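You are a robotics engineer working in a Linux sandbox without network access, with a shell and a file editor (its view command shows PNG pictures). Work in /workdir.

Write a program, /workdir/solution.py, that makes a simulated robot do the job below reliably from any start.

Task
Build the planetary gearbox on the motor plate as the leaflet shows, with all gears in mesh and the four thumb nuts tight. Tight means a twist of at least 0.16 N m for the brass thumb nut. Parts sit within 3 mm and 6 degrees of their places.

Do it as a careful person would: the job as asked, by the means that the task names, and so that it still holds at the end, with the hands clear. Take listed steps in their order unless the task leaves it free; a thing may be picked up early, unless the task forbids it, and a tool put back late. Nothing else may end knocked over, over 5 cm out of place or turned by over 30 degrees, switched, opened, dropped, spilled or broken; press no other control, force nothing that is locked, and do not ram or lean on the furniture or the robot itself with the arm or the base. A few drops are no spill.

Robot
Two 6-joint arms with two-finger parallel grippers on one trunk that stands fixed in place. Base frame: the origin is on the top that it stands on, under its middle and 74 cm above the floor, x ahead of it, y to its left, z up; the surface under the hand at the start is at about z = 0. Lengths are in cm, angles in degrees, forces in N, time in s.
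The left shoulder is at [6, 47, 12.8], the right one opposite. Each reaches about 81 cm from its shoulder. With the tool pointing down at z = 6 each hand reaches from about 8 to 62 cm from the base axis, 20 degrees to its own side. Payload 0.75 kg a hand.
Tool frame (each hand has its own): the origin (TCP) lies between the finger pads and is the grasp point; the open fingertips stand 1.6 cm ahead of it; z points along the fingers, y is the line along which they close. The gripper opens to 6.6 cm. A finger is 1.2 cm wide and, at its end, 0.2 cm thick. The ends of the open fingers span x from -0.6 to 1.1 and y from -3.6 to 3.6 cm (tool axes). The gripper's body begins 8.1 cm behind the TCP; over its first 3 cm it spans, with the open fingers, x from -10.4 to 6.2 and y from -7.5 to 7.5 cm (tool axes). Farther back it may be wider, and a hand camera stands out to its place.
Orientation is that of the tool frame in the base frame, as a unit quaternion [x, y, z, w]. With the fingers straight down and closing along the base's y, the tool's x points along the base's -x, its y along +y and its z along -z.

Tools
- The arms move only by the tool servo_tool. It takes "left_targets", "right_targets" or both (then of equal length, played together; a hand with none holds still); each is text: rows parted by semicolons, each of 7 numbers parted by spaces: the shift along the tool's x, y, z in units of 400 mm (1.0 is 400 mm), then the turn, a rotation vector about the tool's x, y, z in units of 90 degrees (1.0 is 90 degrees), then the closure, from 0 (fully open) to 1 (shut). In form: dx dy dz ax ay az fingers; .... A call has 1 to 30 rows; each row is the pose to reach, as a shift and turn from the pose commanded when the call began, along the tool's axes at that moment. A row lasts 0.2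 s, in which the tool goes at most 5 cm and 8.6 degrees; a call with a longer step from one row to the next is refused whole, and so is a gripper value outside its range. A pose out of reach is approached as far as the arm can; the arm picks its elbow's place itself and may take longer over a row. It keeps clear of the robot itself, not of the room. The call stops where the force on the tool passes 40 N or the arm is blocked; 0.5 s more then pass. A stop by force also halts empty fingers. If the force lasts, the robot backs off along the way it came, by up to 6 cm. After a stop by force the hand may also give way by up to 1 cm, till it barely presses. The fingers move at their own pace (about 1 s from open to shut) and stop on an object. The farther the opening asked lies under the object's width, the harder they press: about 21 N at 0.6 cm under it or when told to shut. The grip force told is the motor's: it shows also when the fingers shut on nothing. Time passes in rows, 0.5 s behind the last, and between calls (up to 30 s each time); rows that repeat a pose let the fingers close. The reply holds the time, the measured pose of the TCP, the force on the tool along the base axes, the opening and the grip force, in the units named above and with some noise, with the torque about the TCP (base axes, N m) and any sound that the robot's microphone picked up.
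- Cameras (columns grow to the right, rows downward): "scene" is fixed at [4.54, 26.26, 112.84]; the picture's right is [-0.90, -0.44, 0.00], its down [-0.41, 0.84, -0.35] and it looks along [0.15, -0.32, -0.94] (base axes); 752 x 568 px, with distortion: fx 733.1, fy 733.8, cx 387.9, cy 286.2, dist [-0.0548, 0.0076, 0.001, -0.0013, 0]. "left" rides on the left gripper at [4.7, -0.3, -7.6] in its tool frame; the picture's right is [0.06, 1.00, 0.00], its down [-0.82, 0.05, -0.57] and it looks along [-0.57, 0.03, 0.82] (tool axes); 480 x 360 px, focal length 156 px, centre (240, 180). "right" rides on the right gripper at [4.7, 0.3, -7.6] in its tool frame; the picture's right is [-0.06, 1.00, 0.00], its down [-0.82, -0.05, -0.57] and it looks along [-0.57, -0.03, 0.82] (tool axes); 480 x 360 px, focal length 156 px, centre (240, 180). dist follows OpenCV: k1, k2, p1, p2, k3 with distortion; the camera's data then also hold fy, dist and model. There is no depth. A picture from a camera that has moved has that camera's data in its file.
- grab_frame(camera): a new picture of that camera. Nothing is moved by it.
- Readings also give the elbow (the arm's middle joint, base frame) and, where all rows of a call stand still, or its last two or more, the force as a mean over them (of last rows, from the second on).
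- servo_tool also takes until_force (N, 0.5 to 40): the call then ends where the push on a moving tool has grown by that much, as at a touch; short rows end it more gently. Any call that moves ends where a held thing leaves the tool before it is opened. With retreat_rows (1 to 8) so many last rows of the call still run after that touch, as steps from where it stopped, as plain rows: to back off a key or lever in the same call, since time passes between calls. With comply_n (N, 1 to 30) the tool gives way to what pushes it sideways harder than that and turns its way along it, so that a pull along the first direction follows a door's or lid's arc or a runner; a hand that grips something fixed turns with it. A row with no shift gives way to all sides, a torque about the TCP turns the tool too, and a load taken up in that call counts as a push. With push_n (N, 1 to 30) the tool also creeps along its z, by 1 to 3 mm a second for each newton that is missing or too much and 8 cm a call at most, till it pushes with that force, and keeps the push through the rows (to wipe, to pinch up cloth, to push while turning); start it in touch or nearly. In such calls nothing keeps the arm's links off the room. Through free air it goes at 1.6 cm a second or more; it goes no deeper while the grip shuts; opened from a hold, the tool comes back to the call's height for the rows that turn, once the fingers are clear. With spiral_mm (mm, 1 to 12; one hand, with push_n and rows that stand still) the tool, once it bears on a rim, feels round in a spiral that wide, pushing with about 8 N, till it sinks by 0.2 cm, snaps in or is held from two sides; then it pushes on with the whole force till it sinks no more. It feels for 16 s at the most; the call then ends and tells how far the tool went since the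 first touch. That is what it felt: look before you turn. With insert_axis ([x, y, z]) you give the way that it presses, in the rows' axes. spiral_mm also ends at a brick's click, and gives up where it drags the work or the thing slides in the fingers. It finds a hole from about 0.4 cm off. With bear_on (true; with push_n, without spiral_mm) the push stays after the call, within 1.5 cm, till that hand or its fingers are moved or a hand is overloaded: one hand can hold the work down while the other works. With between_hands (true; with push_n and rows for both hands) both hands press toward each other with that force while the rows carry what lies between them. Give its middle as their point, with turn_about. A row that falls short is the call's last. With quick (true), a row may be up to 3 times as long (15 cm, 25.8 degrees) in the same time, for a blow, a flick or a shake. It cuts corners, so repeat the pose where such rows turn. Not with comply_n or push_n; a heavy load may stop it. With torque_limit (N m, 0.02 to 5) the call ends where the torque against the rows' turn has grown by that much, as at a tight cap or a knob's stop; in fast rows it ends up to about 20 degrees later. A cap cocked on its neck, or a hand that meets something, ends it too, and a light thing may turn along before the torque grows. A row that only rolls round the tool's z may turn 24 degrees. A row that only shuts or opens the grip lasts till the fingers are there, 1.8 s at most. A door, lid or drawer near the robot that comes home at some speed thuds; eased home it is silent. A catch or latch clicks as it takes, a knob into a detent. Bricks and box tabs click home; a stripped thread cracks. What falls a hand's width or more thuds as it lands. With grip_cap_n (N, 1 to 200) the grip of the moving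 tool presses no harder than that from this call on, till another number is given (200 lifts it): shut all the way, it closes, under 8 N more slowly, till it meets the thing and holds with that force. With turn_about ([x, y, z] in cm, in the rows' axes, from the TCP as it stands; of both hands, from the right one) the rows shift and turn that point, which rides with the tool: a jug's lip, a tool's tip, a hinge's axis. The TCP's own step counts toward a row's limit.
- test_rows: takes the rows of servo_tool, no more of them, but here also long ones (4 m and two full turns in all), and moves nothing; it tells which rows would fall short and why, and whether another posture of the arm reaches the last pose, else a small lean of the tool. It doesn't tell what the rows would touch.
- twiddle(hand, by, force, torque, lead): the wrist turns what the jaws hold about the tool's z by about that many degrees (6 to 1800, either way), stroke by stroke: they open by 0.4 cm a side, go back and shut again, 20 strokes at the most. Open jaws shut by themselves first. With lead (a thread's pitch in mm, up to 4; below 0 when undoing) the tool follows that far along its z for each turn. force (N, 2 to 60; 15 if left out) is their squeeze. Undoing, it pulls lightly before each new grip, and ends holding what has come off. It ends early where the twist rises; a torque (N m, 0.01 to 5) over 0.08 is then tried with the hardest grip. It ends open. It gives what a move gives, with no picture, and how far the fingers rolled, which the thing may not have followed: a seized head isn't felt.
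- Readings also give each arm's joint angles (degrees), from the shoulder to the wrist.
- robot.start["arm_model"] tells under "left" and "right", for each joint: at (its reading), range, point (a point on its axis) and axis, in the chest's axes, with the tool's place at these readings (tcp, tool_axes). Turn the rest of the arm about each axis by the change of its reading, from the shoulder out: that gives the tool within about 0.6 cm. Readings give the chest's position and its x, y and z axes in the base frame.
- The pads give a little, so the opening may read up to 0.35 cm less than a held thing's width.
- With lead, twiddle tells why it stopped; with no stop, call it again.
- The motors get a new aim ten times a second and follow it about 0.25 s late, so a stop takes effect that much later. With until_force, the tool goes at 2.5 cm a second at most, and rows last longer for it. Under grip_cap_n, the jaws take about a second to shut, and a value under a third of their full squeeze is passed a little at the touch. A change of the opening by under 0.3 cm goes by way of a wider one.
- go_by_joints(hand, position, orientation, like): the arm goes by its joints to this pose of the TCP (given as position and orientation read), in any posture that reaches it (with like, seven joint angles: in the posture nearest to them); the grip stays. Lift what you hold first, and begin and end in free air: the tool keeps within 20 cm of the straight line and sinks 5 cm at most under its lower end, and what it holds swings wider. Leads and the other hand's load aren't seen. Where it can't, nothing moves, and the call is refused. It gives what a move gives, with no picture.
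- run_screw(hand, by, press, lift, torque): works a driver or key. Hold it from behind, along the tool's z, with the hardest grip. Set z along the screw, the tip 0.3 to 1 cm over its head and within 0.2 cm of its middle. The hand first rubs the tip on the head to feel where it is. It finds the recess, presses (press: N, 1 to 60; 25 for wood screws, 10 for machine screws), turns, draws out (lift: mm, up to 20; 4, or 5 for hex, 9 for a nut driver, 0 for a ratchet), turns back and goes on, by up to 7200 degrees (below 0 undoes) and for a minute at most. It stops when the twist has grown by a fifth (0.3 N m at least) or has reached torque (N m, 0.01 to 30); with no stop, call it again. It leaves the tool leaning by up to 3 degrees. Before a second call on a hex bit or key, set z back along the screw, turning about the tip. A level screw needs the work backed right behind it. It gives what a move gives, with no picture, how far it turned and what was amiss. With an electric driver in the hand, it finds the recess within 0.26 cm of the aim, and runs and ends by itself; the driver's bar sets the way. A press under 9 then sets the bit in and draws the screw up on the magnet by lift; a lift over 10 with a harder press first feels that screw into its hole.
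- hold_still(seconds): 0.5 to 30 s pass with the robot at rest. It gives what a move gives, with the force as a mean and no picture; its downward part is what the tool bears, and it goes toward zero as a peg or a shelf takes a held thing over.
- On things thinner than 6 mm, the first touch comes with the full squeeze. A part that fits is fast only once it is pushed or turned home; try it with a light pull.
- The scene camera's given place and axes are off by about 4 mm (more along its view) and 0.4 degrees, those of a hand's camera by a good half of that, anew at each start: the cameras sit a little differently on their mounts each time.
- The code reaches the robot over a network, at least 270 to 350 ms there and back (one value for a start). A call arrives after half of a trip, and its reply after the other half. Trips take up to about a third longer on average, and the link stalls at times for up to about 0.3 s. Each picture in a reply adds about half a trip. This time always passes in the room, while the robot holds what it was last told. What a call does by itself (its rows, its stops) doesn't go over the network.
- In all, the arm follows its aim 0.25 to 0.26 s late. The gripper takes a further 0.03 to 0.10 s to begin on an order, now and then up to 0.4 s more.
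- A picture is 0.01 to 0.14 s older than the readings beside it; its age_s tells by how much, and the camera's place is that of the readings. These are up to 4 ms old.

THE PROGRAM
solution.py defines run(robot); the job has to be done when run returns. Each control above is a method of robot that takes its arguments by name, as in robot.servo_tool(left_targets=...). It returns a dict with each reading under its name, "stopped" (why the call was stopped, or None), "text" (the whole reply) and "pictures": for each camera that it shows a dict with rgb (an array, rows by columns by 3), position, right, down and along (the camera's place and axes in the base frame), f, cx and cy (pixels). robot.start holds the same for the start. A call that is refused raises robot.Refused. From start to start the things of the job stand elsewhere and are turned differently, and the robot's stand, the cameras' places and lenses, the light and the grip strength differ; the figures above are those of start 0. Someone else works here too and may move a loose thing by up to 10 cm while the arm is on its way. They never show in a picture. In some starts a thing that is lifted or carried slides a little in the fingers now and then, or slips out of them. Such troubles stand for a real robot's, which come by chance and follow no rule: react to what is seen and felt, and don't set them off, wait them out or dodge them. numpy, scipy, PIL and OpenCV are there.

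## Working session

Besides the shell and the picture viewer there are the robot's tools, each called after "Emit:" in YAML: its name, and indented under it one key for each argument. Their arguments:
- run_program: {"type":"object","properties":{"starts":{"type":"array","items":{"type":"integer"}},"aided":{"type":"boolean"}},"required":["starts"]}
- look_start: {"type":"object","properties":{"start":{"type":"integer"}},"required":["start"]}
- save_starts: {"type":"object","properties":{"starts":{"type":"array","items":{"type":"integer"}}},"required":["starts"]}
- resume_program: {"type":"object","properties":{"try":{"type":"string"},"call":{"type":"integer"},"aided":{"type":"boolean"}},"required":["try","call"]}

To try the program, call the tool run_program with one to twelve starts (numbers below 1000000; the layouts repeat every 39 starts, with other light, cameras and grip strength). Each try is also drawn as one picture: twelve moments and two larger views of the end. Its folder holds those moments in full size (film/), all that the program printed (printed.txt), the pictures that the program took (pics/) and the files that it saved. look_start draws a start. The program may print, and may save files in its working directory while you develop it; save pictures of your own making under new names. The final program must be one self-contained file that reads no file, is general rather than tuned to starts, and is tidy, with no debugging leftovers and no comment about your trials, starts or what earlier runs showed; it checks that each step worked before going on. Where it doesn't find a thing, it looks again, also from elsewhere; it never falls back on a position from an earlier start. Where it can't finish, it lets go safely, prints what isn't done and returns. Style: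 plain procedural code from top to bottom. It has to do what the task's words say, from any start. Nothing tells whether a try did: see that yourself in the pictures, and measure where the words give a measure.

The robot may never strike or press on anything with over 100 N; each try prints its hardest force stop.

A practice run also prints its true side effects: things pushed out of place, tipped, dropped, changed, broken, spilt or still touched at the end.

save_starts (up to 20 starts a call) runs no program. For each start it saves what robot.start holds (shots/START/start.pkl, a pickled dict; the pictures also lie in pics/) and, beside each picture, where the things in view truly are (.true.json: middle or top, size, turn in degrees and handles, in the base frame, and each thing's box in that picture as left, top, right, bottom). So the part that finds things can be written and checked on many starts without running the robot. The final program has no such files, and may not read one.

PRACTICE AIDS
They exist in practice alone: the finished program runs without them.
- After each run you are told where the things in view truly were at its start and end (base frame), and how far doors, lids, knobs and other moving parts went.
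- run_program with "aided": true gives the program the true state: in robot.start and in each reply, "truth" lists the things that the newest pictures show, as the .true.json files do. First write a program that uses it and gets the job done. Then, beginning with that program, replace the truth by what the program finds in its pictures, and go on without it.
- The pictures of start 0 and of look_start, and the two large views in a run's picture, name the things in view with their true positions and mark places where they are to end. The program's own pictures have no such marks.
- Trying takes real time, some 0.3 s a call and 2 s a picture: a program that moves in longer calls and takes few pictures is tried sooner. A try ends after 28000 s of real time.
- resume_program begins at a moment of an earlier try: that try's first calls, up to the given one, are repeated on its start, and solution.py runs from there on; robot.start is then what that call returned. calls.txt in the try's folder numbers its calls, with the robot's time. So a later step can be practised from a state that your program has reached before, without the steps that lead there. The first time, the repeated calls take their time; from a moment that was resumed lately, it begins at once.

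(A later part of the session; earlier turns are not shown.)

```bash
cd /workdir && cat src/h_job.py
```

```text
# ---------------------------------------------------------------- taking parts up and putting them down

def carry_to(hand, frame, far=False):
    """Brings the held part to a pose; False if it is no longer held, or if a long way is blocked."""
    goal = within_reach(hand, frame @ invert(ARM[hand]['held']['grip']))
    if far:
        return travel(hand, goal) and holds(hand)
    glide(hand, goal)
    return holds(hand)


def away_from_foot(hand):
    """A step that takes the tool out from the arm's foot, if it is close to it."""
    heading, distance = stance(hand, tool_now(hand))[:2]
    return polar(np.clip(FOOT_RADIUS + 4.5 - distance, 0, 1.5), heading)


def rise(hand, height):
    """Raises the fingertips to this height."""
    tool = tool_now(hand)
    glide(hand, within_reach(hand, shifted(tool, UP * max(height + TIP - tool[2, 3], 0) + away_from_foot(hand))), 1.5)


def let_go(hand, height):
    """Opens the fingers a little, easing the tips off the part if they catch on it, and raises them."""
    arm = ARM[hand]
    opening = max(arm['width'], PARTS[arm['held']['kind']]['grip'][2]) + 0.8
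    set_opening(hand, opening)
    for _ in range(3):
        if arm['width'] < opening - 0.25:
            say('   CAUGHT', arm['width'])
            set_opening(hand, 0)
            glide(hand, shifted(tool_now(hand), UP * 0.2))
            set_opening(hand, opening)
    arm['held'] = None
    rise(hand, height)


def take_hold(hand, move, frame):
    """Shuts the fingers on a part that has this pose; False if they don't hold it."""
    set_opening(hand, 0)
    grip = invert(tool_now(hand)) @ frame
    grip[1, 3] = invert(move['hold'])[1, 3]
    ARM[hand]['held'] = {'kind': move['part']['kind'], 'grip': grip, 'taken': grip, 'tilt': move.get('tilt', 0),
                         'widths': move.get('widths', width_of(move['part']) + np.array([-0.45, 0.35]))}
    return holds(hand)


def study_held(hand):
    """Looks how the part sits in the fingers, and turns a gear's frame so that its x points at a tooth."""
    view, held = look(hand), ARM[hand]['held']
    fit_held(hand, view)
    if held['kind'] in ('planet', 'ring'):
        turn = pose(rot_z(tooth_turn(view, view['tool'] @ held['grip'], held['kind'])), 0)
        held.update(grip=held['grip'] @ turn, taken=held['taken'] @ turn)


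def locate(view, part, place, close):
    """Where a picture shows a listed part that is near this place, or None. Notes it if the part has fallen over."""
    kind, tilt = part['kind'], part['tilt'] or None
    fallen = kind in LOOKS and not tilt and fallen_pose(view, kind, place * [1, 1, close, 1])
    if fallen:
        say('   FALLEN', fallen[0] / DEG, fallen[1])
        part.update(tilt=fallen[0], place=fallen[1][:3] * [1, 1, 0], turn=fallen[1][3], tried=[], doubts=0)
        return None
    turns = np.arange(0, 90, 4) if kind == 'brace' else [0, -15, 15] if tilt else [0]
    if tilt or JOB['dazzled'][view['name']]:
        spread = 0.08
    else:
        spread = 0.2 if close else 0.25 if view['name'] in JOB['placers'] else 0.6
    start = best_match(view, kind, place, 0.5 if close else 1.5, np.array(turns) * DEG, tilt)
    prior = place * [1, 1, not tilt, 1]
    fit, level = (fit_part(view, kind, start, prior, [1, 1, height], tilt=tilt) for height in (spread, 0.05))
    say('   locate', fit['x'][:3], round(fit['x'][3] / DEG, 1), round(fit['share'], 2), int(fit['seen'].sum()), len(fit['seen']), 'by', fit['x'][:3] - place[:3])
    least = 0.4 if close else 0.62 if kind == 'spacer' else 0.56 - 0.04 * min(part['doubts'], 2)
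    if fit['share'] > least and fit['seen'].mean() > 0.3:
        return (fit if fit['share'] > min(0.75, level['share'] + 0.1) else level)['x']
    part.update(tilt=0, evidence=0, weight=0, arms=0, doubts=part['doubts'] + (not tilt))
    JOB['lost'].append(kind)
    return None


def straddle(hand, move, place):
    """Brings the open fingers round a part; gives its pose, or None if it isn't seen between them."""
    part = move['part']
    frame = resting(part['kind'], place, part['tilt'])
    for _ in range(3):
        if not glide(hand, frame @ move['hold']) and away_from_foot(hand).any():
            glide(hand, shifted(frame @ move['hold'], away_from_foot(hand)))
            glide(hand, frame @ move['hold'], 0.3)
        place = locate(look(hand), part, place, True)
        if place is None:
            return None
        frame = resting(part['kind'], place, part['tilt'])
        miss = abs((invert(tool_now(hand)) @ frame @ move['hold'])[:3, 3])
        if (miss < [0.2, 0.3, 0.22]).all():
            break
    say('   miss', miss)
    return frame if (miss < 0.65).all() else None


def pick(hand, move):
    """Takes a part from the table; False if it isn't there as listed or isn't held."""
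    part = move['part']
    kind, listed = part['kind'], np.r_[part['place'], move['turn']]
    part['tried'].append(move['key'])
    want_opening(hand, width_of(part) + OPEN_BY)
    above = resting(kind, listed, part['tilt']) @ move['hold'] @ pose(np.eye(3), -UP * HOVER)
    if not travel(hand, within_reach(hand, above)):
        return False
    view = look(hand)
    place = locate(view, part, listed, False)
    note_parts(view)
    if place is None:
        say('   NOT THERE')
        return False
    part['place'] = place[:3] * [1, 1, 0]
    if np.linalg.norm(part['place'] - listed[:3]) > 1.2:
        return False
    frame = straddle(hand, move, place)
    if frame is None:
        say('   NOT THERE close')
        rise(hand, HOVER + 1)
        note_parts(look(hand))
        return False
    if take_hold(hand, move, frame):
        glide(hand, shifted(tool_now(hand), UP * 2.5 + away_from_foot(hand)))
    if not holds(hand):
        say('   NOT HELD', ARM[hand]['width'])
        let_go(hand, HOVER + 1)
        return False
    JOB['parts'] = [other for other in JOB['parts'] if other is not part]
    if not part['tilt']:
        study_held(hand)
    return True


def put_down(hand, spots=(), relays=0):
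    """Sets the held part on the first of these spots, or of the bare ones, that suits its grip; lists it there."""
    held = ARM[hand]['held']
    kind = held['kind']
    spots = [*spots, *free_spots(kind, [hand], tool_now(hand)[:3, 3])]
    for limit, spot in [(limit, spot) for limit in (8, 40) for spot in spots]:
        frames = [resting(kind, np.r_[spot, turn], held['tilt']) for turn in TURNS]
        tools = [frame @ invert(held['grip']) for frame in frames]
        costs = crowding(kind, spot, tools, ARM[hand]['width']) + [strain(hand, tool) for tool in tools]
        best = costs.argmin()
        frame = frames[best]
        say('   put', spot, round(costs.min(), 1))
        if holds(hand) and costs[best] < limit and carry_to(hand, shifted(frame, UP * HOVER), True):
            if carry_to(hand, shifted(frame, UP * 0.6)):
                carry_to(hand, shifted(frame, -UP * 0.3))
            place = apply(tool_now(hand) @ held['grip'], UP * PARTS[kind]['height'] / 2)
            let_go(hand, HOVER + 1)
            JOB['parts'].append(dict(loose_part(kind, place, 20, 1e-3, np.exp(4j * TURNS[best])), relays=relays))
        if not holds(hand):
            return


# ---------------------------------------------------------------- fitting parts on the plate

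CLEAR_OF_PINS = PLATE_TOP + PIN_TOP + 1
THREAD_PITCH, STROKE_END = 0.125, 160 * DEG
SNUG, TIGHT = 0.13, 0.16  # N m


def see_plate(hand):
    """Takes a picture, and notes the plate's pose as this arm now finds it."""
    view, held = look(hand), ARM[hand]['held']
    bare = dict(view, image=view['image'].copy())
    bare['image'][cv2.dilate(np.uint8(mask_of(view, 'ring') > 0), np.ones((5, 5))) > 0] = np.nan
    if held and held['kind'] != 'ring':
        rim = np.concatenate([circle(radius + 0.2, z, 16)[:, :3] for radius, z in PARTS[held['kind']]['profile']])
        cover(bare, camera_mount(hand), apply(held['grip'], rim))
    fit = fit_plate(bare, invert(plate_frame()) @ view['camera'], (7, 4, 2, 2), np.r_[[0.5 * DEG] * 3, [0.25] * 3])
    say('   plate', fit['x'] * [57, 57, 57, 1, 1, 1], fit['sides'], round(fit['share'], 2), int(fit['seen'].sum()))
    ARM[hand]['plate'] = view['camera'] @ invert(fit['camera'])
    return dict(view, camera=fit['camera'])


def meshing_turn(kind, index, turn, phase):
    """The turn near this one at which a gear's teeth fall between those already there, plus a share of a tooth."""
    toward = (index + 0.5) * np.pi / 2
    if kind == 'planet':
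        wanted = toward + np.pi - (np.pi - (toward - JOB['sun turn']) * 12) / 18
    elif kind == 'ring':
        wanted = toward + (toward - JOB['sun turn']) * 12 / 48
    else:
        return turn
    pitch = 2 * np.pi / PARTS[kind]['teeth']
    return turn + wrap(wanted - turn, pitch) + phase * pitch


def over_seat(hand, move, height):
    """The pose of a part that stands over its seat, this high above the plate."""
    kind, index = move['part']['kind'], move['index']
    turn = meshing_turn(kind, index, move['end turn'] - JOB['plate'][2], move.get('phase', 0))
    return ARM[hand]['plate'] @ standing(np.r_[seat_of(kind, index)[:2], height, turn])


def held_place(hand, move):
    """How far the held part's foot is off its seat's axis along the plate's x and y, and how high above the plate."""
    foot = (invert(ARM[hand]['plate']) @ tool_now(hand) @ ARM[hand]['held']['grip'])[:3, 3]
    return foot - seat_of(move['part']['kind'], move['index']) * [1, 1, 0]


def stir_down(hand, move, height, stir, lead=0):
    """Stirs the held part down to a height, aiming beside its seat by lead; True if it gets there."""
    held = ARM[hand]['held']
    wiggle = {'planet': 2.5, 'ring': 1, 'brace': 1}.get(held['kind'], 0) * DEG
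    work_in(hand, held['grip'][:3, 3], over_seat(hand, move, height)[:3, 3] + lead, stir, wiggle)
    say('   worked', held_place(hand, move), round(height, 2), force(hand))
    return held_place(hand, move)[2] < height + 0.2


def enter(hand, move):
    """Works the held part onto its pin, or its teeth between the others; False if it won't go or is lost."""
    kind, lead = move['part']['kind'], np.zeros(3)
    entry, stops = PARTS[kind]['entry'], ARM[hand]['stops']
    for attempt, move['phase'] in enumerate((0, 0, 0.25, -0.25, 0.5, 0)):
        if not carry_to(hand, over_seat(hand, move, entry + 1)) or ARM[hand]['stops'] > stops + 1:
            return False
        fit_held(hand, see_plate(hand))
        say('   above', held_place(hand, move), tru(kind, over_seat(hand, move, 0)))
        sunk = stir_down(hand, move, entry - 0.5, 0.25 + 0.04 * attempt, lead)
        if kind == 'nut':
            sunk = np.hypot(*held_place(hand, move)[:2]) < 0.22
        elif sunk and entry == PIN_TOP:
            stir_down(hand, move, entry - 1.2, 0.15)
            x, y, height = held_place(hand, move)
            sunk = height < entry - 0.8 and np.hypot(x, y) < 0.3
        if sunk:
            return holds(hand)
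        lead = np.clip(lead - 0.6 * held_place(hand, move), -0.3, 0.3) * [1, 1, 0]
    return False


def rock_down(hand, move):
    """Lowers the ring while turning it to and fro by more than a tooth, so that every planet finds a gap."""
    shares, grip = np.linspace(0, 1, 41)[1:], ARM[hand]['held']['grip']
    frames = [over_seat(hand, move, max(0.8 - 1.4 * share, -0.1)) @ pose(rot_z(10 * DEG * np.sin(4 * np.pi * share)), 0)
              for share in shares]
    follow(hand, [joints_for(hand, frame @ invert(grip)) for frame in frames])


def press_home(hand, move):
    """Lowers a part that has gone in to its seat, stirring where it sticks; True if the arm feels it there."""
    seat = PARTS[move['part']['kind']]['seat']
    if move['part']['kind'] == 'ring':
        rock_down(hand, move)
    carry_to(hand, over_seat(hand, move, seat - 0.2))
    for stir in (0.15, 0.25, 0):
        if not holds(hand):
            break
        see_plate(hand)
        x, y, height = held_place(hand, move)
        say('   down', held_place(hand, move), force(hand), tru(move['part']['kind'], over_seat(hand, move, 0)))
        if height < seat + 0.25 and np.hypot(x, y) < 0.5:
            return True
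        if stir:
            stir_down(hand, move, seat - 0.3, stir)
    return False


def tighten(hand):
    """Twists the held nut on in small steps until it resists well; gives the twist that was read twice."""
    twists = [0, 0]
    for _ in range(9):
        if twists[-2] < TIGHT + 0.09 and not roll(hand, ARM[hand]['q'][5] + 6 * DEG, 3 * DEG):
            twists = sorted(twists + [ARM[hand]['twist']])
    say('   twists', np.array(twists[2:]))
    return twists[-2]


def screw_down(hand, move):
    """Runs the nut down stroke by stroke. True when it has come the whole way and, gripped anew, is found tight."""
    arm, nut = ARM[hand], PARTS['nut']
    trim, snug = np.zeros(6), False
    for _ in range(20):
        start = arm['q'][5]
        if snug and tighten(hand) > TIGHT + 0.05:
            return move['turns'] > 4.5
        snug = not snug and 'torque' in (roll(hand, STROKE_END, 12 * DEG, torque_limit=SNUG) or '')
        move['turns'] = move.get('turns', 0) + (arm['q'][5] - start) / (2 * np.pi)
        say('   stroke', round(move['turns'], 2), snug, held_place(hand, move), arm['width'], 'tz %.2f' % arm['twist'])
        height = max(PIN_TOP - move['turns'] * THREAD_PITCH, nut['seat'])
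        aim = joints_for(hand, over_seat(hand, move, height + nut['grip'][0] + TIP) @ pose(facing(0), 0))
        want_opening(hand, nut['grip'][2] + 0.85)
        rest_at(hand, aim + trim)
        roll(hand, 0 if snug else -STROKE_END, 23 * DEG)
        trim += 0.3 * (aim - arm['q'])
        want_opening(hand, 0)
        rest_at(hand, aim + trim)
        if not holds(hand):
            break
    return False


def round_its_pin(view, seat):
    """Whether a dark spacer stands round the pin at this seat and leaves the near side of the planet's hub free."""
    x, y = view['camera'][:2, 3] - seat[:2]
    turns = np.arctan2(y, x) + np.linspace(-80, 80, 13) * DEG
    points = seat + np.array([polar(1.15, turns, 1.2), polar(0.56, turns, PARTS['spacer']['height'])])
    hub, wall = sample(view['image'], project(view, view['camera'], points)).mean(-1)
    return hub.min() - wall.min() > 0.28 * (hub.max() - wall.min())


def seat_gap(hand, move):
    """Looks at a part that has been let go; gives how far it stands over its seat, or None if that isn't seen."""
    kind, view = move['part']['kind'], see_plate(hand)
    if kind in ('sun', 'planet'):
        JOB['sun turn'] = tooth_turn(view, pose(np.eye(3), seat_of('sun', 0)), 'sun')
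    place = np.r_[seat_of(kind, move['index']), 45 * DEG]
    if kind == 'spacer':
        say('   seated', round_its_pin(view, place[:3]), tru(kind, over_seat(hand, move, 0)))
        return 0 if round_its_pin(view, place[:3]) else None
    fit = fit_part(view, kind, place, place, [0.05, 0.05, 0.5], (5, 3, 2, 1.5))
    say('   seated', fit['x'][:3] - place[:3], round(fit['share'], 2), tru(kind, over_seat(hand, move, 0)))
    return fit['x'][2] - place[2] if fit['share'] > (0.72 if kind == 'ring' else 0.55) else None


def fit_on(hand, move):
    """Fits the held part and checks it; takes it again if it doesn't sit. False if it is lost or still in the hand."""
    arm, kind = ARM[hand], move['part']['kind']
    arm['plate'] = plate_frame()
    if not carry_to(hand, over_seat(hand, move, PIN_TOP + 2), True):
        return False
    fit_held(hand, see_plate(hand))
    if PARTS[kind]['entry'] < PIN_TOP:
        carry_to(hand, over_seat(hand, move, PIN_TOP + 1))
    for attempt in range(1 if kind == 'ring' else 3):
        entered = holds(hand) and enter(hand, move)
        if holds(hand) and not entered:
            return False
        felt = entered and (screw_down if kind == 'nut' else press_home)(hand, move)
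        height = held_place(hand, move)[2] if holds(hand) else PARTS[kind]['seat'] + 0.4 * (kind == 'nut')
        let_go(hand, CLEAR_OF_PINS)
        gap = seat_gap(hand, move)
        if gap is None and felt and (kind in ('planet', 'nut') or attempt == 2):
            return True
        if gap is not None and (gap < 0.65 if felt else gap < 0.45 and kind != 'nut'):
            return True
        say('   RETRY', kind, felt, gap, height)
        know_command(hand)
        frame = over_seat(hand, move, height if gap is None else PARTS[kind]['seat'] + gap)
        glide(hand, frame @ move['hold'])
        if not take_hold(hand, move, frame):
            return False
        study_held(hand)
    return False


# ---------------------------------------------------------------- the job

def count_left(kind):
    """How many parts of a kind are not fitted yet."""
    return PARTS[kind]['count'] - sum(done == kind for done, _ in JOB['built'])


def count_loose(kind):
    """How many parts of a kind are listed without doubt."""
    return sum(part['evidence'] > SURE and not part['doubts'] for part in candidates(kind))


def look_round(kind, near, wanted):
    """Looks from over a place until so many loose parts of a kind are known; False if they aren't."""
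    hand = min(HANDS, key=lambda one: np.hypot(*(near - ARM[one]['shoulder'])[:2]) - 12 * (one == JOB['busy']))
    heading, distance = stance(hand, pose(facing(0), near))[:2]
    for yaw in (0, 100, -100):
        if count_loose(kind) < wanted:
            take_turn(hand)
            want_opening(hand, FULL_OPENING)
            travel(hand, within_reach(hand, stance_pose(hand, [heading, max(distance, 19), 25, yaw * DEG, 5 * DEG])))
            note_parts(look(hand))
            say('   look round', yaw, count_loose(kind), wanted)
    return count_loose(kind) >= wanted


def look_everywhere():
    JOB['surveys'] += 1
    for view in survey((0, 50, -50)[JOB['surveys'] % 3]):
        note_parts(dict(view, camera=shifted(view['camera'], JOB['scene shift'] * (view['name'] == 'scene'))))


def empty_hand(hand, spots=(), relays=0):
    """Sets down what the hand still holds, and looks for it if it has slipped out."""
    if holds(hand):
        say('ASIDE' if not len(spots) else '   relay')
        put_down(hand, spots, relays)
    if ARM[hand]['held'] and not holds(hand):
        kind, place = ARM[hand]['held']['kind'], tool_now(hand)[:3, 3]
        say('LOST', kind, place, ARM[hand]['width'])
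        JOB['lost'].append(kind)
        let_go(hand, CLEAR_OF_PINS)
        found = look_round(kind, place, count_loose(kind) + 1)
        if kind in LOOKS and np.hypot(*(place - JOB['plate'])[:2]) < 18:
            JOB['fell near plate'], JOB['plate searches'] = True, 0 if found else 3
        say('   ', [(t['centre'], t['tilt']) for t in JOB['robot'].truth if t['name'] == NAMES[kind]])


def take_off_plate(kind):
    """Looks over the gearbox from all round for a part that has fallen onto it, and sets it on the table."""
    hand, views = min(JOB['placers'], key=lambda one: np.hypot(*(JOB['plate'] - ARM[one]['shoulder'])[:2])), []
    take_turn(hand)
    want_opening(hand, FULL_OPENING)
    for yaw in (140, 70, 0, -70, -140):
        tool = plate_viewpoint(hand, 0, 16, yaw, 0)
        travel(hand, within_reach(hand, shifted(tool, 4 * tool[:3, 0] * [1, 1, 0])))
        views.append(see_plate(hand))
    score, middle, tilt, turn = stray_pose(views, kind)
    lie = about_middle(kind, middle, tilt, turn)
    cost, hold, opening = stray_grasp(hand, kind, plate_frame() @ lie)
    say('STRAY', kind, round(score, 2), middle, round(tilt / DEG), round(cost, 1), round(opening, 1), [(np.round(t['centre'] - plate_frame()[:3, 3], 1), t['tilt']) for t in JOB['robot'].truth if t['name'] == NAMES[kind] and t['centre'][2] > 5])
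    if score < LOOKS[kind]['stray'] or cost > 8:
        JOB['plate searches'] = 0
        return
    clear = lie @ hold @ pose(np.eye(3), -UP * (PIN_TOP + 1.5 - middle[2]))
    want_opening(hand, opening)
    if travel(hand, within_reach(hand, plate_frame() @ clear)):
        for _ in range(2):
            see_plate(hand)
            glide(hand, ARM[hand]['plate'] @ lie @ hold, 0.7)
        say('   miss', (invert(tool_now(hand)) @ ARM[hand]['plate'] @ lie @ hold)[:3, 3], force(hand))
        move = {'part': loose_part(kind, middle, 0, 0, 0), 'hold': hold, 'tilt': tilt, 'widths': (0.9, 6)}
        if take_hold(hand, move, ARM[hand]['plate'] @ lie):
            JOB['plate searches'] = 0
        else:
            set_opening(hand, opening)
            ARM[hand]['held'] = None
        say('   width', ARM[hand]['width'], holds(hand))
        glide(hand, within_reach(hand, ARM[hand]['plate'] @ clear), 0.7)
        empty_hand(hand)


def make_move(move):
    """Takes a part onto the plate or to another spot, and looks for it if it isn't there."""
    part, hand = move['part'], move['key'][0]
    say('MOVE', part['kind'], part['place'][:2], hand, move['key'][1], move.get('index', move.get('spots')), round(move['cost'], 1), round(part['tilt'] / DEG), tru(part['kind'], pose(np.eye(3), part['place'])))
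    take_turn(hand)
    if not pick(hand, move):
        look_round(part['kind'], part['place'], count_left(part['kind']))
    elif 'index' in move and fit_on(hand, move):
        JOB['built'].append((part['kind'], move['index']))
    else:
        JOB['misfits'] += 'index' in move and holds(hand)
        empty_hand(hand, move.get('spots', ()), part['relays'] + bool(move.get('spots')))


def fit_all(kind):
    """Gets all parts of a kind onto the plate; False if that can't be done."""
    JOB.update({'surveys': 0, 'misfits': 0, 'plate searches': 0, 'fell near plate': False})
    for _ in range(5 * PARTS[kind]['count'] + 12):
        if not count_left(kind) or JOB['misfits'] > 5 or any(holds(hand) for hand in HANDS):
            break
        map_table()
        move = choose_move(kind)
        if JOB['plate searches']:
            JOB['plate searches'] -= 1
            take_off_plate(kind)
        elif move and move['part']['doubts'] + move['cost'] // 25 <= JOB['surveys']:
            make_move(move)
        elif JOB['surveys'] < 3:
            say('SURVEY')
            look_everywhere()
            JOB['plate searches'] = int(JOB['fell near plate'] and count_loose(kind) < count_left(kind))
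        else:
            break
    return not count_left(kind)


def build():
    if not get_ready():
        print('The motor plate was not found.')
        return
    for kind in PARTS:
        if not fit_all(kind):
            return


def clear_hands():
    """Sets down whatever is still held, and draws the hands back."""
    for hand in HANDS:
        if holds(hand):
            put_down(hand)
    take_turn(None)


def run(robot):
    set_up(robot)
    for step in (build, clear_hands):
        try:
            step()
        except (robot.Refused, ValueError, cv2.error) as trouble:
            say(traceback.format_exc())
            print('The work had to stop:', trouble)
    left = ['%d %s' % (count_left(kind), kind) for kind in PARTS if count_left(kind)]
    print('Not fitted: ' + ', '.join(left) if left else 'The gearbox is built and its four nuts are tight.')
```

```bash
cd /workdir && cat src/a_base.py src/b_move.py
```

```text
"""Builds the planetary gearbox on the motor plate. Lengths are in cm, angles in radians."""
import cv2
import numpy as np
from scipy.spatial.transform import Rotation

HANDS = ('left', 'right')
DEG = np.pi / 180
UP = np.array([0.0, 0.0, 1.0])

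# The arm and its gripper.
UPPER_ARM, FOREARM, WRIST_TO_TCP, ELBOW_BEND = 30.59, 30.0, 19.973, 11.31 * DEG
FOOT_RADIUS, FOOT_TOP = 11.3, 8.9  # the robot keeps its hands out of this space round each arm's foot
FULL_OPENING = 6.6
TIP = 1.58
FINGER_EDGES = np.array([[[0.788, 0.117, 1.819], [1.899, 2.462, -3.686]],
                         [[-2.987, 0.795, -6.238], [-0.311, 0.054, 1.041]]])
FINGER_CORNERS = np.array([[0.86, 0.0, 1.6], [-0.15, 0.0, 1.6], [0.86, 0.22, 1.6], [2.0, 2.5, -3.8],
                           [1.9, 0.6, -3.8], [-2.8, 0.7, -5.6], [-2.4, 0.9, -7.0], [-2.4, 2.5, -7.0]])
FINGER_BOSS = np.array([[2.05 + 0.95 * np.cos(a), y, -5.0 + 0.95 * np.sin(a)]
                        for a in np.arange(8) * np.pi / 4 for y in (0.7, 2.6)]
                       + [[x, y, z] for x, z in ((2.0, -6.8), (-2.4, -7.0), (-2.6, -5.6)) for y in (0.8, 2.6)])

# The motor plate on its board; the pins' top is measured from the plate.
PLATE_HALF, PLATE_THICK, PLATE_TOP, BOARD_HALF = 7.46, 0.47, 5.75, (7.8, 9.6)
ORBIT, PIN_TOP, TOOTH_TOP = 3.75, 5.66, 1.2

# The parts, in the leaflet's order.
# profile: radii and heights. filled: the share of its outline that has its colour.
# grip: the fingertips' height, the place along the pads, the width.
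# entry and seat: the heights of its foot over the plate where it begins to go in, and where it ends.
# rests: the tilts, in degrees, in which it may lie after a fall. waist: the height and width at which it is then taken.
PARTS = {
    'sun': dict(count=1, height=3.3, profile=[(1.7, 0), (1.7, 1.2), (0.94, 3.3)], filled=(0.3, 2),
                grip=(1.8, 0.3, 1.9), entry=2.25, seat=0.17, rests=(108,), waist=(2.4, 1.9),
                teeth=12, pitch_radius=1.5),
    'bearing': dict(count=4, height=1.1, profile=[(1.1, 0), (1.1, 1.1)], filled=(0.2, 2),
                    grip=(0.2, 0.3, 2.2), entry=PIN_TOP, seat=0.22, rests=(90,), waist=(0.6, 2.2)),
    'planet': dict(count=4, height=2.3, profile=[(2.45, 0), (2.45, 1.2), (1.48, 2.3)], filled=(0.3, 2),
                   grip=(1.42, 0.3, 3.0), entry=1.35, seat=0.22, rests=(90, 180), waist=(0.6, 4.9),
                   teeth=18, pitch_radius=2.25),
    'ring': dict(count=1, height=2.4, profile=[(7.15, 0), (7.15, 2.4)], filled=(0.1, 0.7),
                 grip=(1.62, 0.3, 0.85), entry=1.35, seat=0.0, teeth=48, pitch_radius=6.0),
    'spacer': dict(count=4, height=2.6, profile=[(0.65, 0), (0.65, 2.6)], filled=(0.3, 2),
                   grip=(1.5, 0.3, 1.3), entry=PIN_TOP, seat=1.32, rests=(90,), waist=(1.55, 1.3)),
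    'brace': dict(count=1, height=1.0, profile=[(4.3, 0), (4.3, 1.0)], filled=(0.2, 0.8),
                  grip=(0.2, 0.35, 3.45), entry=PIN_TOP, seat=3.9),
    'nut': dict(count=4, height=1.7, profile=[(0.8, 0), (1.2, 0.72), (1.2, 1.7)], filled=(0.2, 2),
                grip=(0.7, 0.1, 2.35), entry=PIN_TOP, seat=4.92, rests=(57, 90, 180), waist=(1.1, 2.35))}
RING_WALL = 6.72

# What is known of each arm, and of the table and the job, as the work goes on.
ARM = {hand: {} for hand in HANDS}
JOB = {}


# ---------------------------------------------------------------- geometry

def rot_y(angle):
    c, s = np.cos(angle), np.sin(angle)
    return np.array([[c, 0, s], [0, 1, 0], [-s, 0, c]])


def rot_z(angle):
    c, s = np.cos(angle), np.sin(angle)
    return np.array([[c, -s, 0], [s, c, 0], [0, 0, 1]])


def pose(rotation, position):
    out = np.eye(4)
    out[:3, :3], out[:3, 3] = rotation, position
    return out


def invert(frame):
    return pose(frame[:3, :3].T, -frame[:3, :3].T @ frame[:3, 3])


def apply(frame, points):
    return np.asarray(points, float) @ frame[:3, :3].T + frame[:3, 3]


def twist(six):
    """The pose given by a rotation vector and a shift."""
    return pose(cv2.Rodrigues(np.array(six[:3], float))[0], six[3:])


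def untwist(frame):
    m = frame[:3, :3]
    axis = np.array([m[2, 1] - m[1, 2], m[0, 2] - m[2, 0], m[1, 0] - m[0, 1]]) / 2
    sine = np.sqrt(axis @ axis) + 1e-12
    return np.concatenate([axis * np.arctan2(sine, (m.trace() - 1) / 2) / sine, frame[:3, 3]])


def wrap(angle, period=2 * np.pi):
    return (angle + period / 2) % period - period / 2


def polar(radius, angle, z=0.0):
    return np.stack(np.broadcast_arrays(radius * np.cos(angle), radius * np.sin(angle), z), -1)


def grid(xs, ys, zs):
    return np.stack(np.meshgrid(xs, ys, zs), -1).reshape(-1, 3)


def facing(yaw, lean=0.0):
    """Fingers down, the camera looking toward yaw, the fingertips swung ahead by lean."""
    return rot_z(yaw) @ rot_y(np.pi - lean)


def solve(residuals, x, rounds):
    """Gauss-Newton steps; gives the solution and its information matrix."""
    for _ in range(rounds):
        r = residuals(x)
        slopes = np.stack([(residuals(x + step) - r) / 1e-5 for step in np.eye(len(x)) * 1e-5], 1)
        information = slopes.T @ slopes
        x = x - np.linalg.solve(information, slopes.T @ r)
    return x, information


# ---------------------------------------------------------------- the arm's model

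def forward(hand, q):
    base = rot_z(q[0])
    forearm = base @ rot_y(q[1] + q[2])
    tool = forearm @ rot_z(q[3]) @ rot_y(q[4]) @ rot_z(q[5])
    elbow = ARM[hand]['shoulder'] + UPPER_ARM * base @ rot_y(q[1] + ELBOW_BEND)[:, 2]
    return pose(tool, elbow + FOREARM * forearm[:, 2] + WRIST_TO_TCP * tool[:, 2])


def inverse(hand, tool):
    """Joint angles with the elbow up; a pose out of reach gives the stretched arm."""
    wrist = tool[:3, 3] - WRIST_TO_TCP * tool[:3, 2] - ARM[hand]['shoulder']
    reach = np.clip(np.linalg.norm(wrist), 1, UPPER_ARM + FOREARM - 1e-6)
    heading, slope = np.arctan2(wrist[1], wrist[0]), np.arctan2(np.hypot(*wrist[:2]), wrist[2])
    upper = slope - np.arccos((UPPER_ARM ** 2 + reach ** 2 - FOREARM ** 2) / (2 * UPPER_ARM * reach)) - ELBOW_BEND
    fore = slope + np.arccos((FOREARM ** 2 + reach ** 2 - UPPER_ARM ** 2) / (2 * FOREARM * reach))
    m = (rot_z(heading) @ rot_y(fore)).T @ tool[:3, :3]
    return np.array([heading, upper, fore - upper, np.arctan2(m[1, 2], m[0, 2]),
                     np.arccos(np.clip(m[2, 2], -1, 1)), np.arctan2(m[2, 1], -m[2, 0])])


# An arm's errors: six joint offsets, four sags under weight, the stand's tilt and shift, the camera's seat.
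ERROR_SPREAD = np.r_[[2.5 * DEG] * 6, [0.2 * DEG] * 4, [0.3 * DEG] * 2, [0.15] * 2, [0.15 * DEG] * 3, [0.06] * 3]


def joint_errors(q, errors):
    upper, fore = np.sin(q[1] + ELBOW_BEND), np.sin(q[1] + q[2])
    swivel = -fore * np.sin(q[3]) * np.sin(q[4])
    pitch = fore * np.cos(q[3]) * np.cos(q[4]) + np.cos(q[1] + q[2]) * np.sin(q[4])
    return errors[:6] + np.r_[0, errors[6:10] * [upper + 0.6 * fore, fore, swivel, pitch], 0]


def stand(hand, errors):
    tilt, shoulder = twist(np.r_[errors[10:12], 0, errors[12:14], 0]), ARM[hand]['shoulder']
    tilt[:3, 3] += shoulder - tilt[:3, :3] @ shoulder
    return tilt


def true_tool(hand, q, errors=None):
    """Where the tool really is when its joints read q."""
    errors = ARM[hand]['errors'] if errors is None else errors
    return stand(hand, errors) @ forward(hand, q + joint_errors(q, errors))


def joints_for(hand, tool):
    """The joint readings at which the tool really has this pose."""
    errors = ARM[hand]['errors']
    q = inverse(hand, invert(stand(hand, errors)) @ tool)
    return q - joint_errors(q - errors[:6], errors)


def camera_mount(hand, errors=None):
    errors = ARM[hand]['errors'] if errors is None else errors
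    return ARM[hand]['mount'] @ twist(errors[14:])


def read_pose(reply, hand):
    return pose(Rotation.from_quat(reply[hand + '_orientation']).as_matrix(), reply[hand + '_position'])


def given_camera(picture):
    axes = np.stack([picture['right'], picture['down'], picture['along']], 1)
    return pose(Rotation.from_matrix(axes).as_matrix(), picture['position'])


def set_up(robot):
    JOB.update(robot=robot, sightings=[], plate=None, wood={}, dazzled={},
               parts=[], built=[], placers=[], lost=[], room=None, busy=None)
    for hand, arm in ARM.items():
        side = -1 if hand == 'left' else 1
        arm['shoulder'] = np.add(robot.start['arm_model'][hand]['point'][1], robot.start['chest position'])
        arm['errors'] = np.zeros(len(ERROR_SPREAD))
        arm['mount'] = pose(rot_z(side * 3.45 * DEG), 0) @ pose(rot_y(-35 * DEG) @ rot_z(90 * DEG), [4.708, 0, -7.6])
        arm['drawn mount'] = arm['mount']
        arm['command'] = read_pose(robot.start, hand)
        arm['q'] = inverse(hand, arm['command'])
        arm.update(closure=0.0, held=None, sure=False, stops=0)
        arm['width'] = robot.start[hand + '_grip_width']
        camera = given_camera(robot.start['pictures'][hand])
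        arm['camera shift'] = (camera - arm['command'] @ arm['mount'])[:3, 3] * [1, 1, 0]


# ---------------------------------------------------------------- moving the arms

LONGEST_SPAN = 60.0


def tool_now(hand):
    return true_tool(hand, ARM[hand]['q'])


def shifted(frame, shift):
    return pose(frame[:3, :3], frame[:3, 3] + shift)


def take_readings(reply):
    for hand, arm in ARM.items():
        tool = read_pose(reply, hand)
        arm['q'], arm['width'] = inverse(hand, tool), reply[hand + '_grip_width']
        arm['twist'] = -tool[:3, 2] @ reply[hand + '_wrist_torque']


def send(hand, steps, **options):
    """One call of the servo with rows of turn and shift; gives why the robot stopped short, or None."""
    arm = ARM[hand]
    rows = ';'.join(' '.join('%.6f' % value for value in (*step[3:] / 40, *step[:3] / (90 * DEG), arm['closure']))
                    for step in steps)
    reply = JOB['robot'].servo_tool(**{hand + '_targets': rows}, **options)
    take_readings(reply)
    stop = reply['stopped'] or next((key for key in reply if 'out of reach' in key), None)
    if stop:
        arm['stops'] += 1
        guess_command(hand)
    else:
        arm['command'] = arm['command'] @ twist(steps[-1])
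    return stop


def play(hand, joint_rows):
    """Sends rows of commanded joint angles as tool poses; False if the robot stopped short."""
    commands = [ARM[hand]['command']]
    for q in joint_rows:
        start = commands[-1]
        step = untwist(invert(start) @ forward(hand, q))
        count = int(max(np.linalg.norm(step[:3]) / (8.3 * DEG), np.linalg.norm(step[3:]) / 4.8)) + 1
        commands += [start @ twist(step * (k + 1) / count) for k in range(count)]
    for first in range(1, len(commands), 20):
        if send(hand, [untwist(invert(ARM[hand]['command']) @ command) for command in commands[first:first + 20]]):
            return False
    return True


def roll(hand, angle, pace, **options):
    """Turns the last joint alone to this angle; gives why it stopped short, or None."""
    by = angle - inverse(hand, ARM[hand]['command'])[5]
    return send(hand, np.linspace(0, [0, 0, by, 0, 0, 0], int(abs(by) / pace) + 2)[1:], **options)


def friction_lag(q, way):
    """How far weight and friction hold each joint from its command; way is 1 or -1 as it turns, 0 at rest."""
    load = np.sin(q[1] + ELBOW_BEND) + 0.95 * np.sin(q[1] + q[2])
    weight, friction = np.array([0, 0.79 * load, 0.3, 0, 0.05, 0]), np.array([0.15, 0.54 * load, 0.45, 0.15, 0.25, 0.2])
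    return (weight - way * friction) * DEG


def guess_command(hand):
    """After a stop, the pose that the arm was last told is known only from where it rests."""
    arm = ARM[hand]
    arm['command'], arm['sure'] = forward(hand, arm['q'] - friction_lag(arm['q'], 0)), False


def know_command(hand):
    """Commands the pose that the arm has, so that later rows start from a known pose."""
    arm = ARM[hand]
    if not arm['sure']:
        guess_command(hand)
        position, orientation = arm['command'][:3, 3], Rotation.from_matrix(arm['command'][:3, :3]).as_quat()
        try:
            take_readings(JOB['robot'].go_by_joints(hand=hand, position=list(position), orientation=list(orientation)))
        except JOB['robot'].Refused:
            return
        arm['sure'] = True


def follow(hand, path):
    """Takes the joints through these readings, leading each one by what its friction holds back."""
    last, rows = ARM[hand]['q'], []
    for q in path:
        rows.append(q - friction_lag(q, np.clip((q - last) / (0.05 * DEG), -1, 1)))
        last = q
    return play(hand, rows + rows[-1:])


def glide(hand, goal, step=1.0):
    """Moves the tool in a straight line to a pose nearby."""
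    start = tool_now(hand)
    way = untwist(invert(start) @ goal)
    count = int(max(np.linalg.norm(way[3:]) / step, np.linalg.norm(way[:3]) / (6 * DEG))) + 1
    return follow(hand, [joints_for(hand, start @ twist(way * (k + 1) / count)) for k in range(count)])


def fine_joints(hand, point):
    """Joint turns per cm of shift of a point of the tool, by the waist, the shoulder and the wrist's pitch alone."""
    q = ARM[hand]['q']
    slopes = np.stack([apply(true_tool(hand, q + np.eye(6)[k] * 1e-4), point) - apply(true_tool(hand, q), point)
                       for k in (0, 1, 4)], 1) / 1e-4
    return np.eye(6)[:, [0, 1, 4]] @ np.linalg.inv(slopes)


def work_in(hand, point, goal, stir, wiggle=0.0, rows=14):
    """Lowers a point of the tool to a place below it, stirring and twisting more and more on the way."""
    q, slopes = ARM[hand]['q'], fine_joints(hand, point)
    miss, commands = goal - apply(tool_now(hand), point), []
    for k in range(1, rows + 1):
        share = min(k / 10, 1)
        aim = q + slopes @ (miss * [1, 1, share] + polar(stir * share * (k < rows), k * 2 * np.pi / 5))
        aim[5] += wiggle * k / rows * (k < rows) * np.sin(k * 2 * np.pi / 7)
        commands.append(aim - friction_lag(aim, np.array([0, 1, 0, 0, 0, 0])))
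    return play(hand, commands)


def rest_at(hand, q):
    """Lets the arm come to rest at these joint readings, with its last joint as it is."""
    q = np.r_[q[:5], ARM[hand]['q'][5]]
    play(hand, [q - friction_lag(q, 0)] * 3)


def want_opening(hand, opening):
    ARM[hand]['closure'] = float(np.clip(1 - opening / FULL_OPENING, 0, 1))


def set_opening(hand, opening):
    want_opening(hand, opening)
    return play(hand, [inverse(hand, ARM[hand]['command'])] * 3)


def holds(hand):
    held = ARM[hand]['held']
    return held is not None and held['widths'][0] < ARM[hand]['width'] < held['widths'][1]


def stance(hand, tool):
    """A pose as heading and distance from the shoulder, height, yaw from that heading, and lean."""
    x, y = tool[:2, 3] - ARM[hand]['shoulder'][:2]
    heading, yaw = np.arctan2(y, x), np.arctan2(-tool[0, 1], tool[1, 1])
    return np.array([heading, np.hypot(x, y), tool[2, 3], wrap(yaw - heading), np.arctan2(-tool[2, 0], -tool[2, 2])])


def stance_pose(hand, values):
    heading, distance, z, yaw, lean = values
    return pose(facing(heading + yaw, lean), ARM[hand]['shoulder'] * [1, 1, 0] + polar(distance, heading, z))


def span(hand, tool):
    """How far the wrist has to be from the shoulder."""
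    return np.linalg.norm(tool[:3, 3] - WRIST_TO_TCP * tool[:3, 2] - ARM[hand]['shoulder'])


def within_reach(hand, tool):
    """This pose, drawn toward the shoulder as far as the arm needs it."""
    wrist = tool[:3, 3] - WRIST_TO_TCP * tool[:3, 2] - ARM[hand]['shoulder']
    share = np.sqrt(max((LONGEST_SPAN + 0.1) ** 2 - wrist[2] ** 2, 1)) / np.hypot(*wrist[:2])
    return shifted(tool, wrist * [1, 1, 0] * min(share - 1, 0))


def route(hand, start, goal, height, farthest):
    """Up to a height, round the shoulder no farther out than given, and down."""
    ends = [stance(hand, start), stance(hand, goal)]
    raised = [np.r_[end[:2], max(end[2], height), end[3:]] for end in ends]
    drawn_in = [np.r_[end[0], min(end[1], farthest), end[2:]] for end in raised]
    corners, path = [ends[0], raised[0], *drawn_in, raised[1], ends[1]], []
    for a, b in zip(corners, corners[1:]):
        change = abs(b - a)
        count = int(np.ceil(max(np.hypot(change[0] * max(a[1], b[1]), np.hypot(change[1], change[2])) / 3.5,
                                np.hypot((b - a)[[0, 3]].sum(), change[4]) / (7.5 * DEG))))
        path += [stance_pose(hand, values) for values in np.linspace(a, b, count + 1)[1:]]
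    return [within_reach(hand, tool) for tool in path[:-1] + [goal]]


def look(hand):
    return make_view(hand, JOB['robot'].grab_frame(camera=hand)['pictures'][hand])
```

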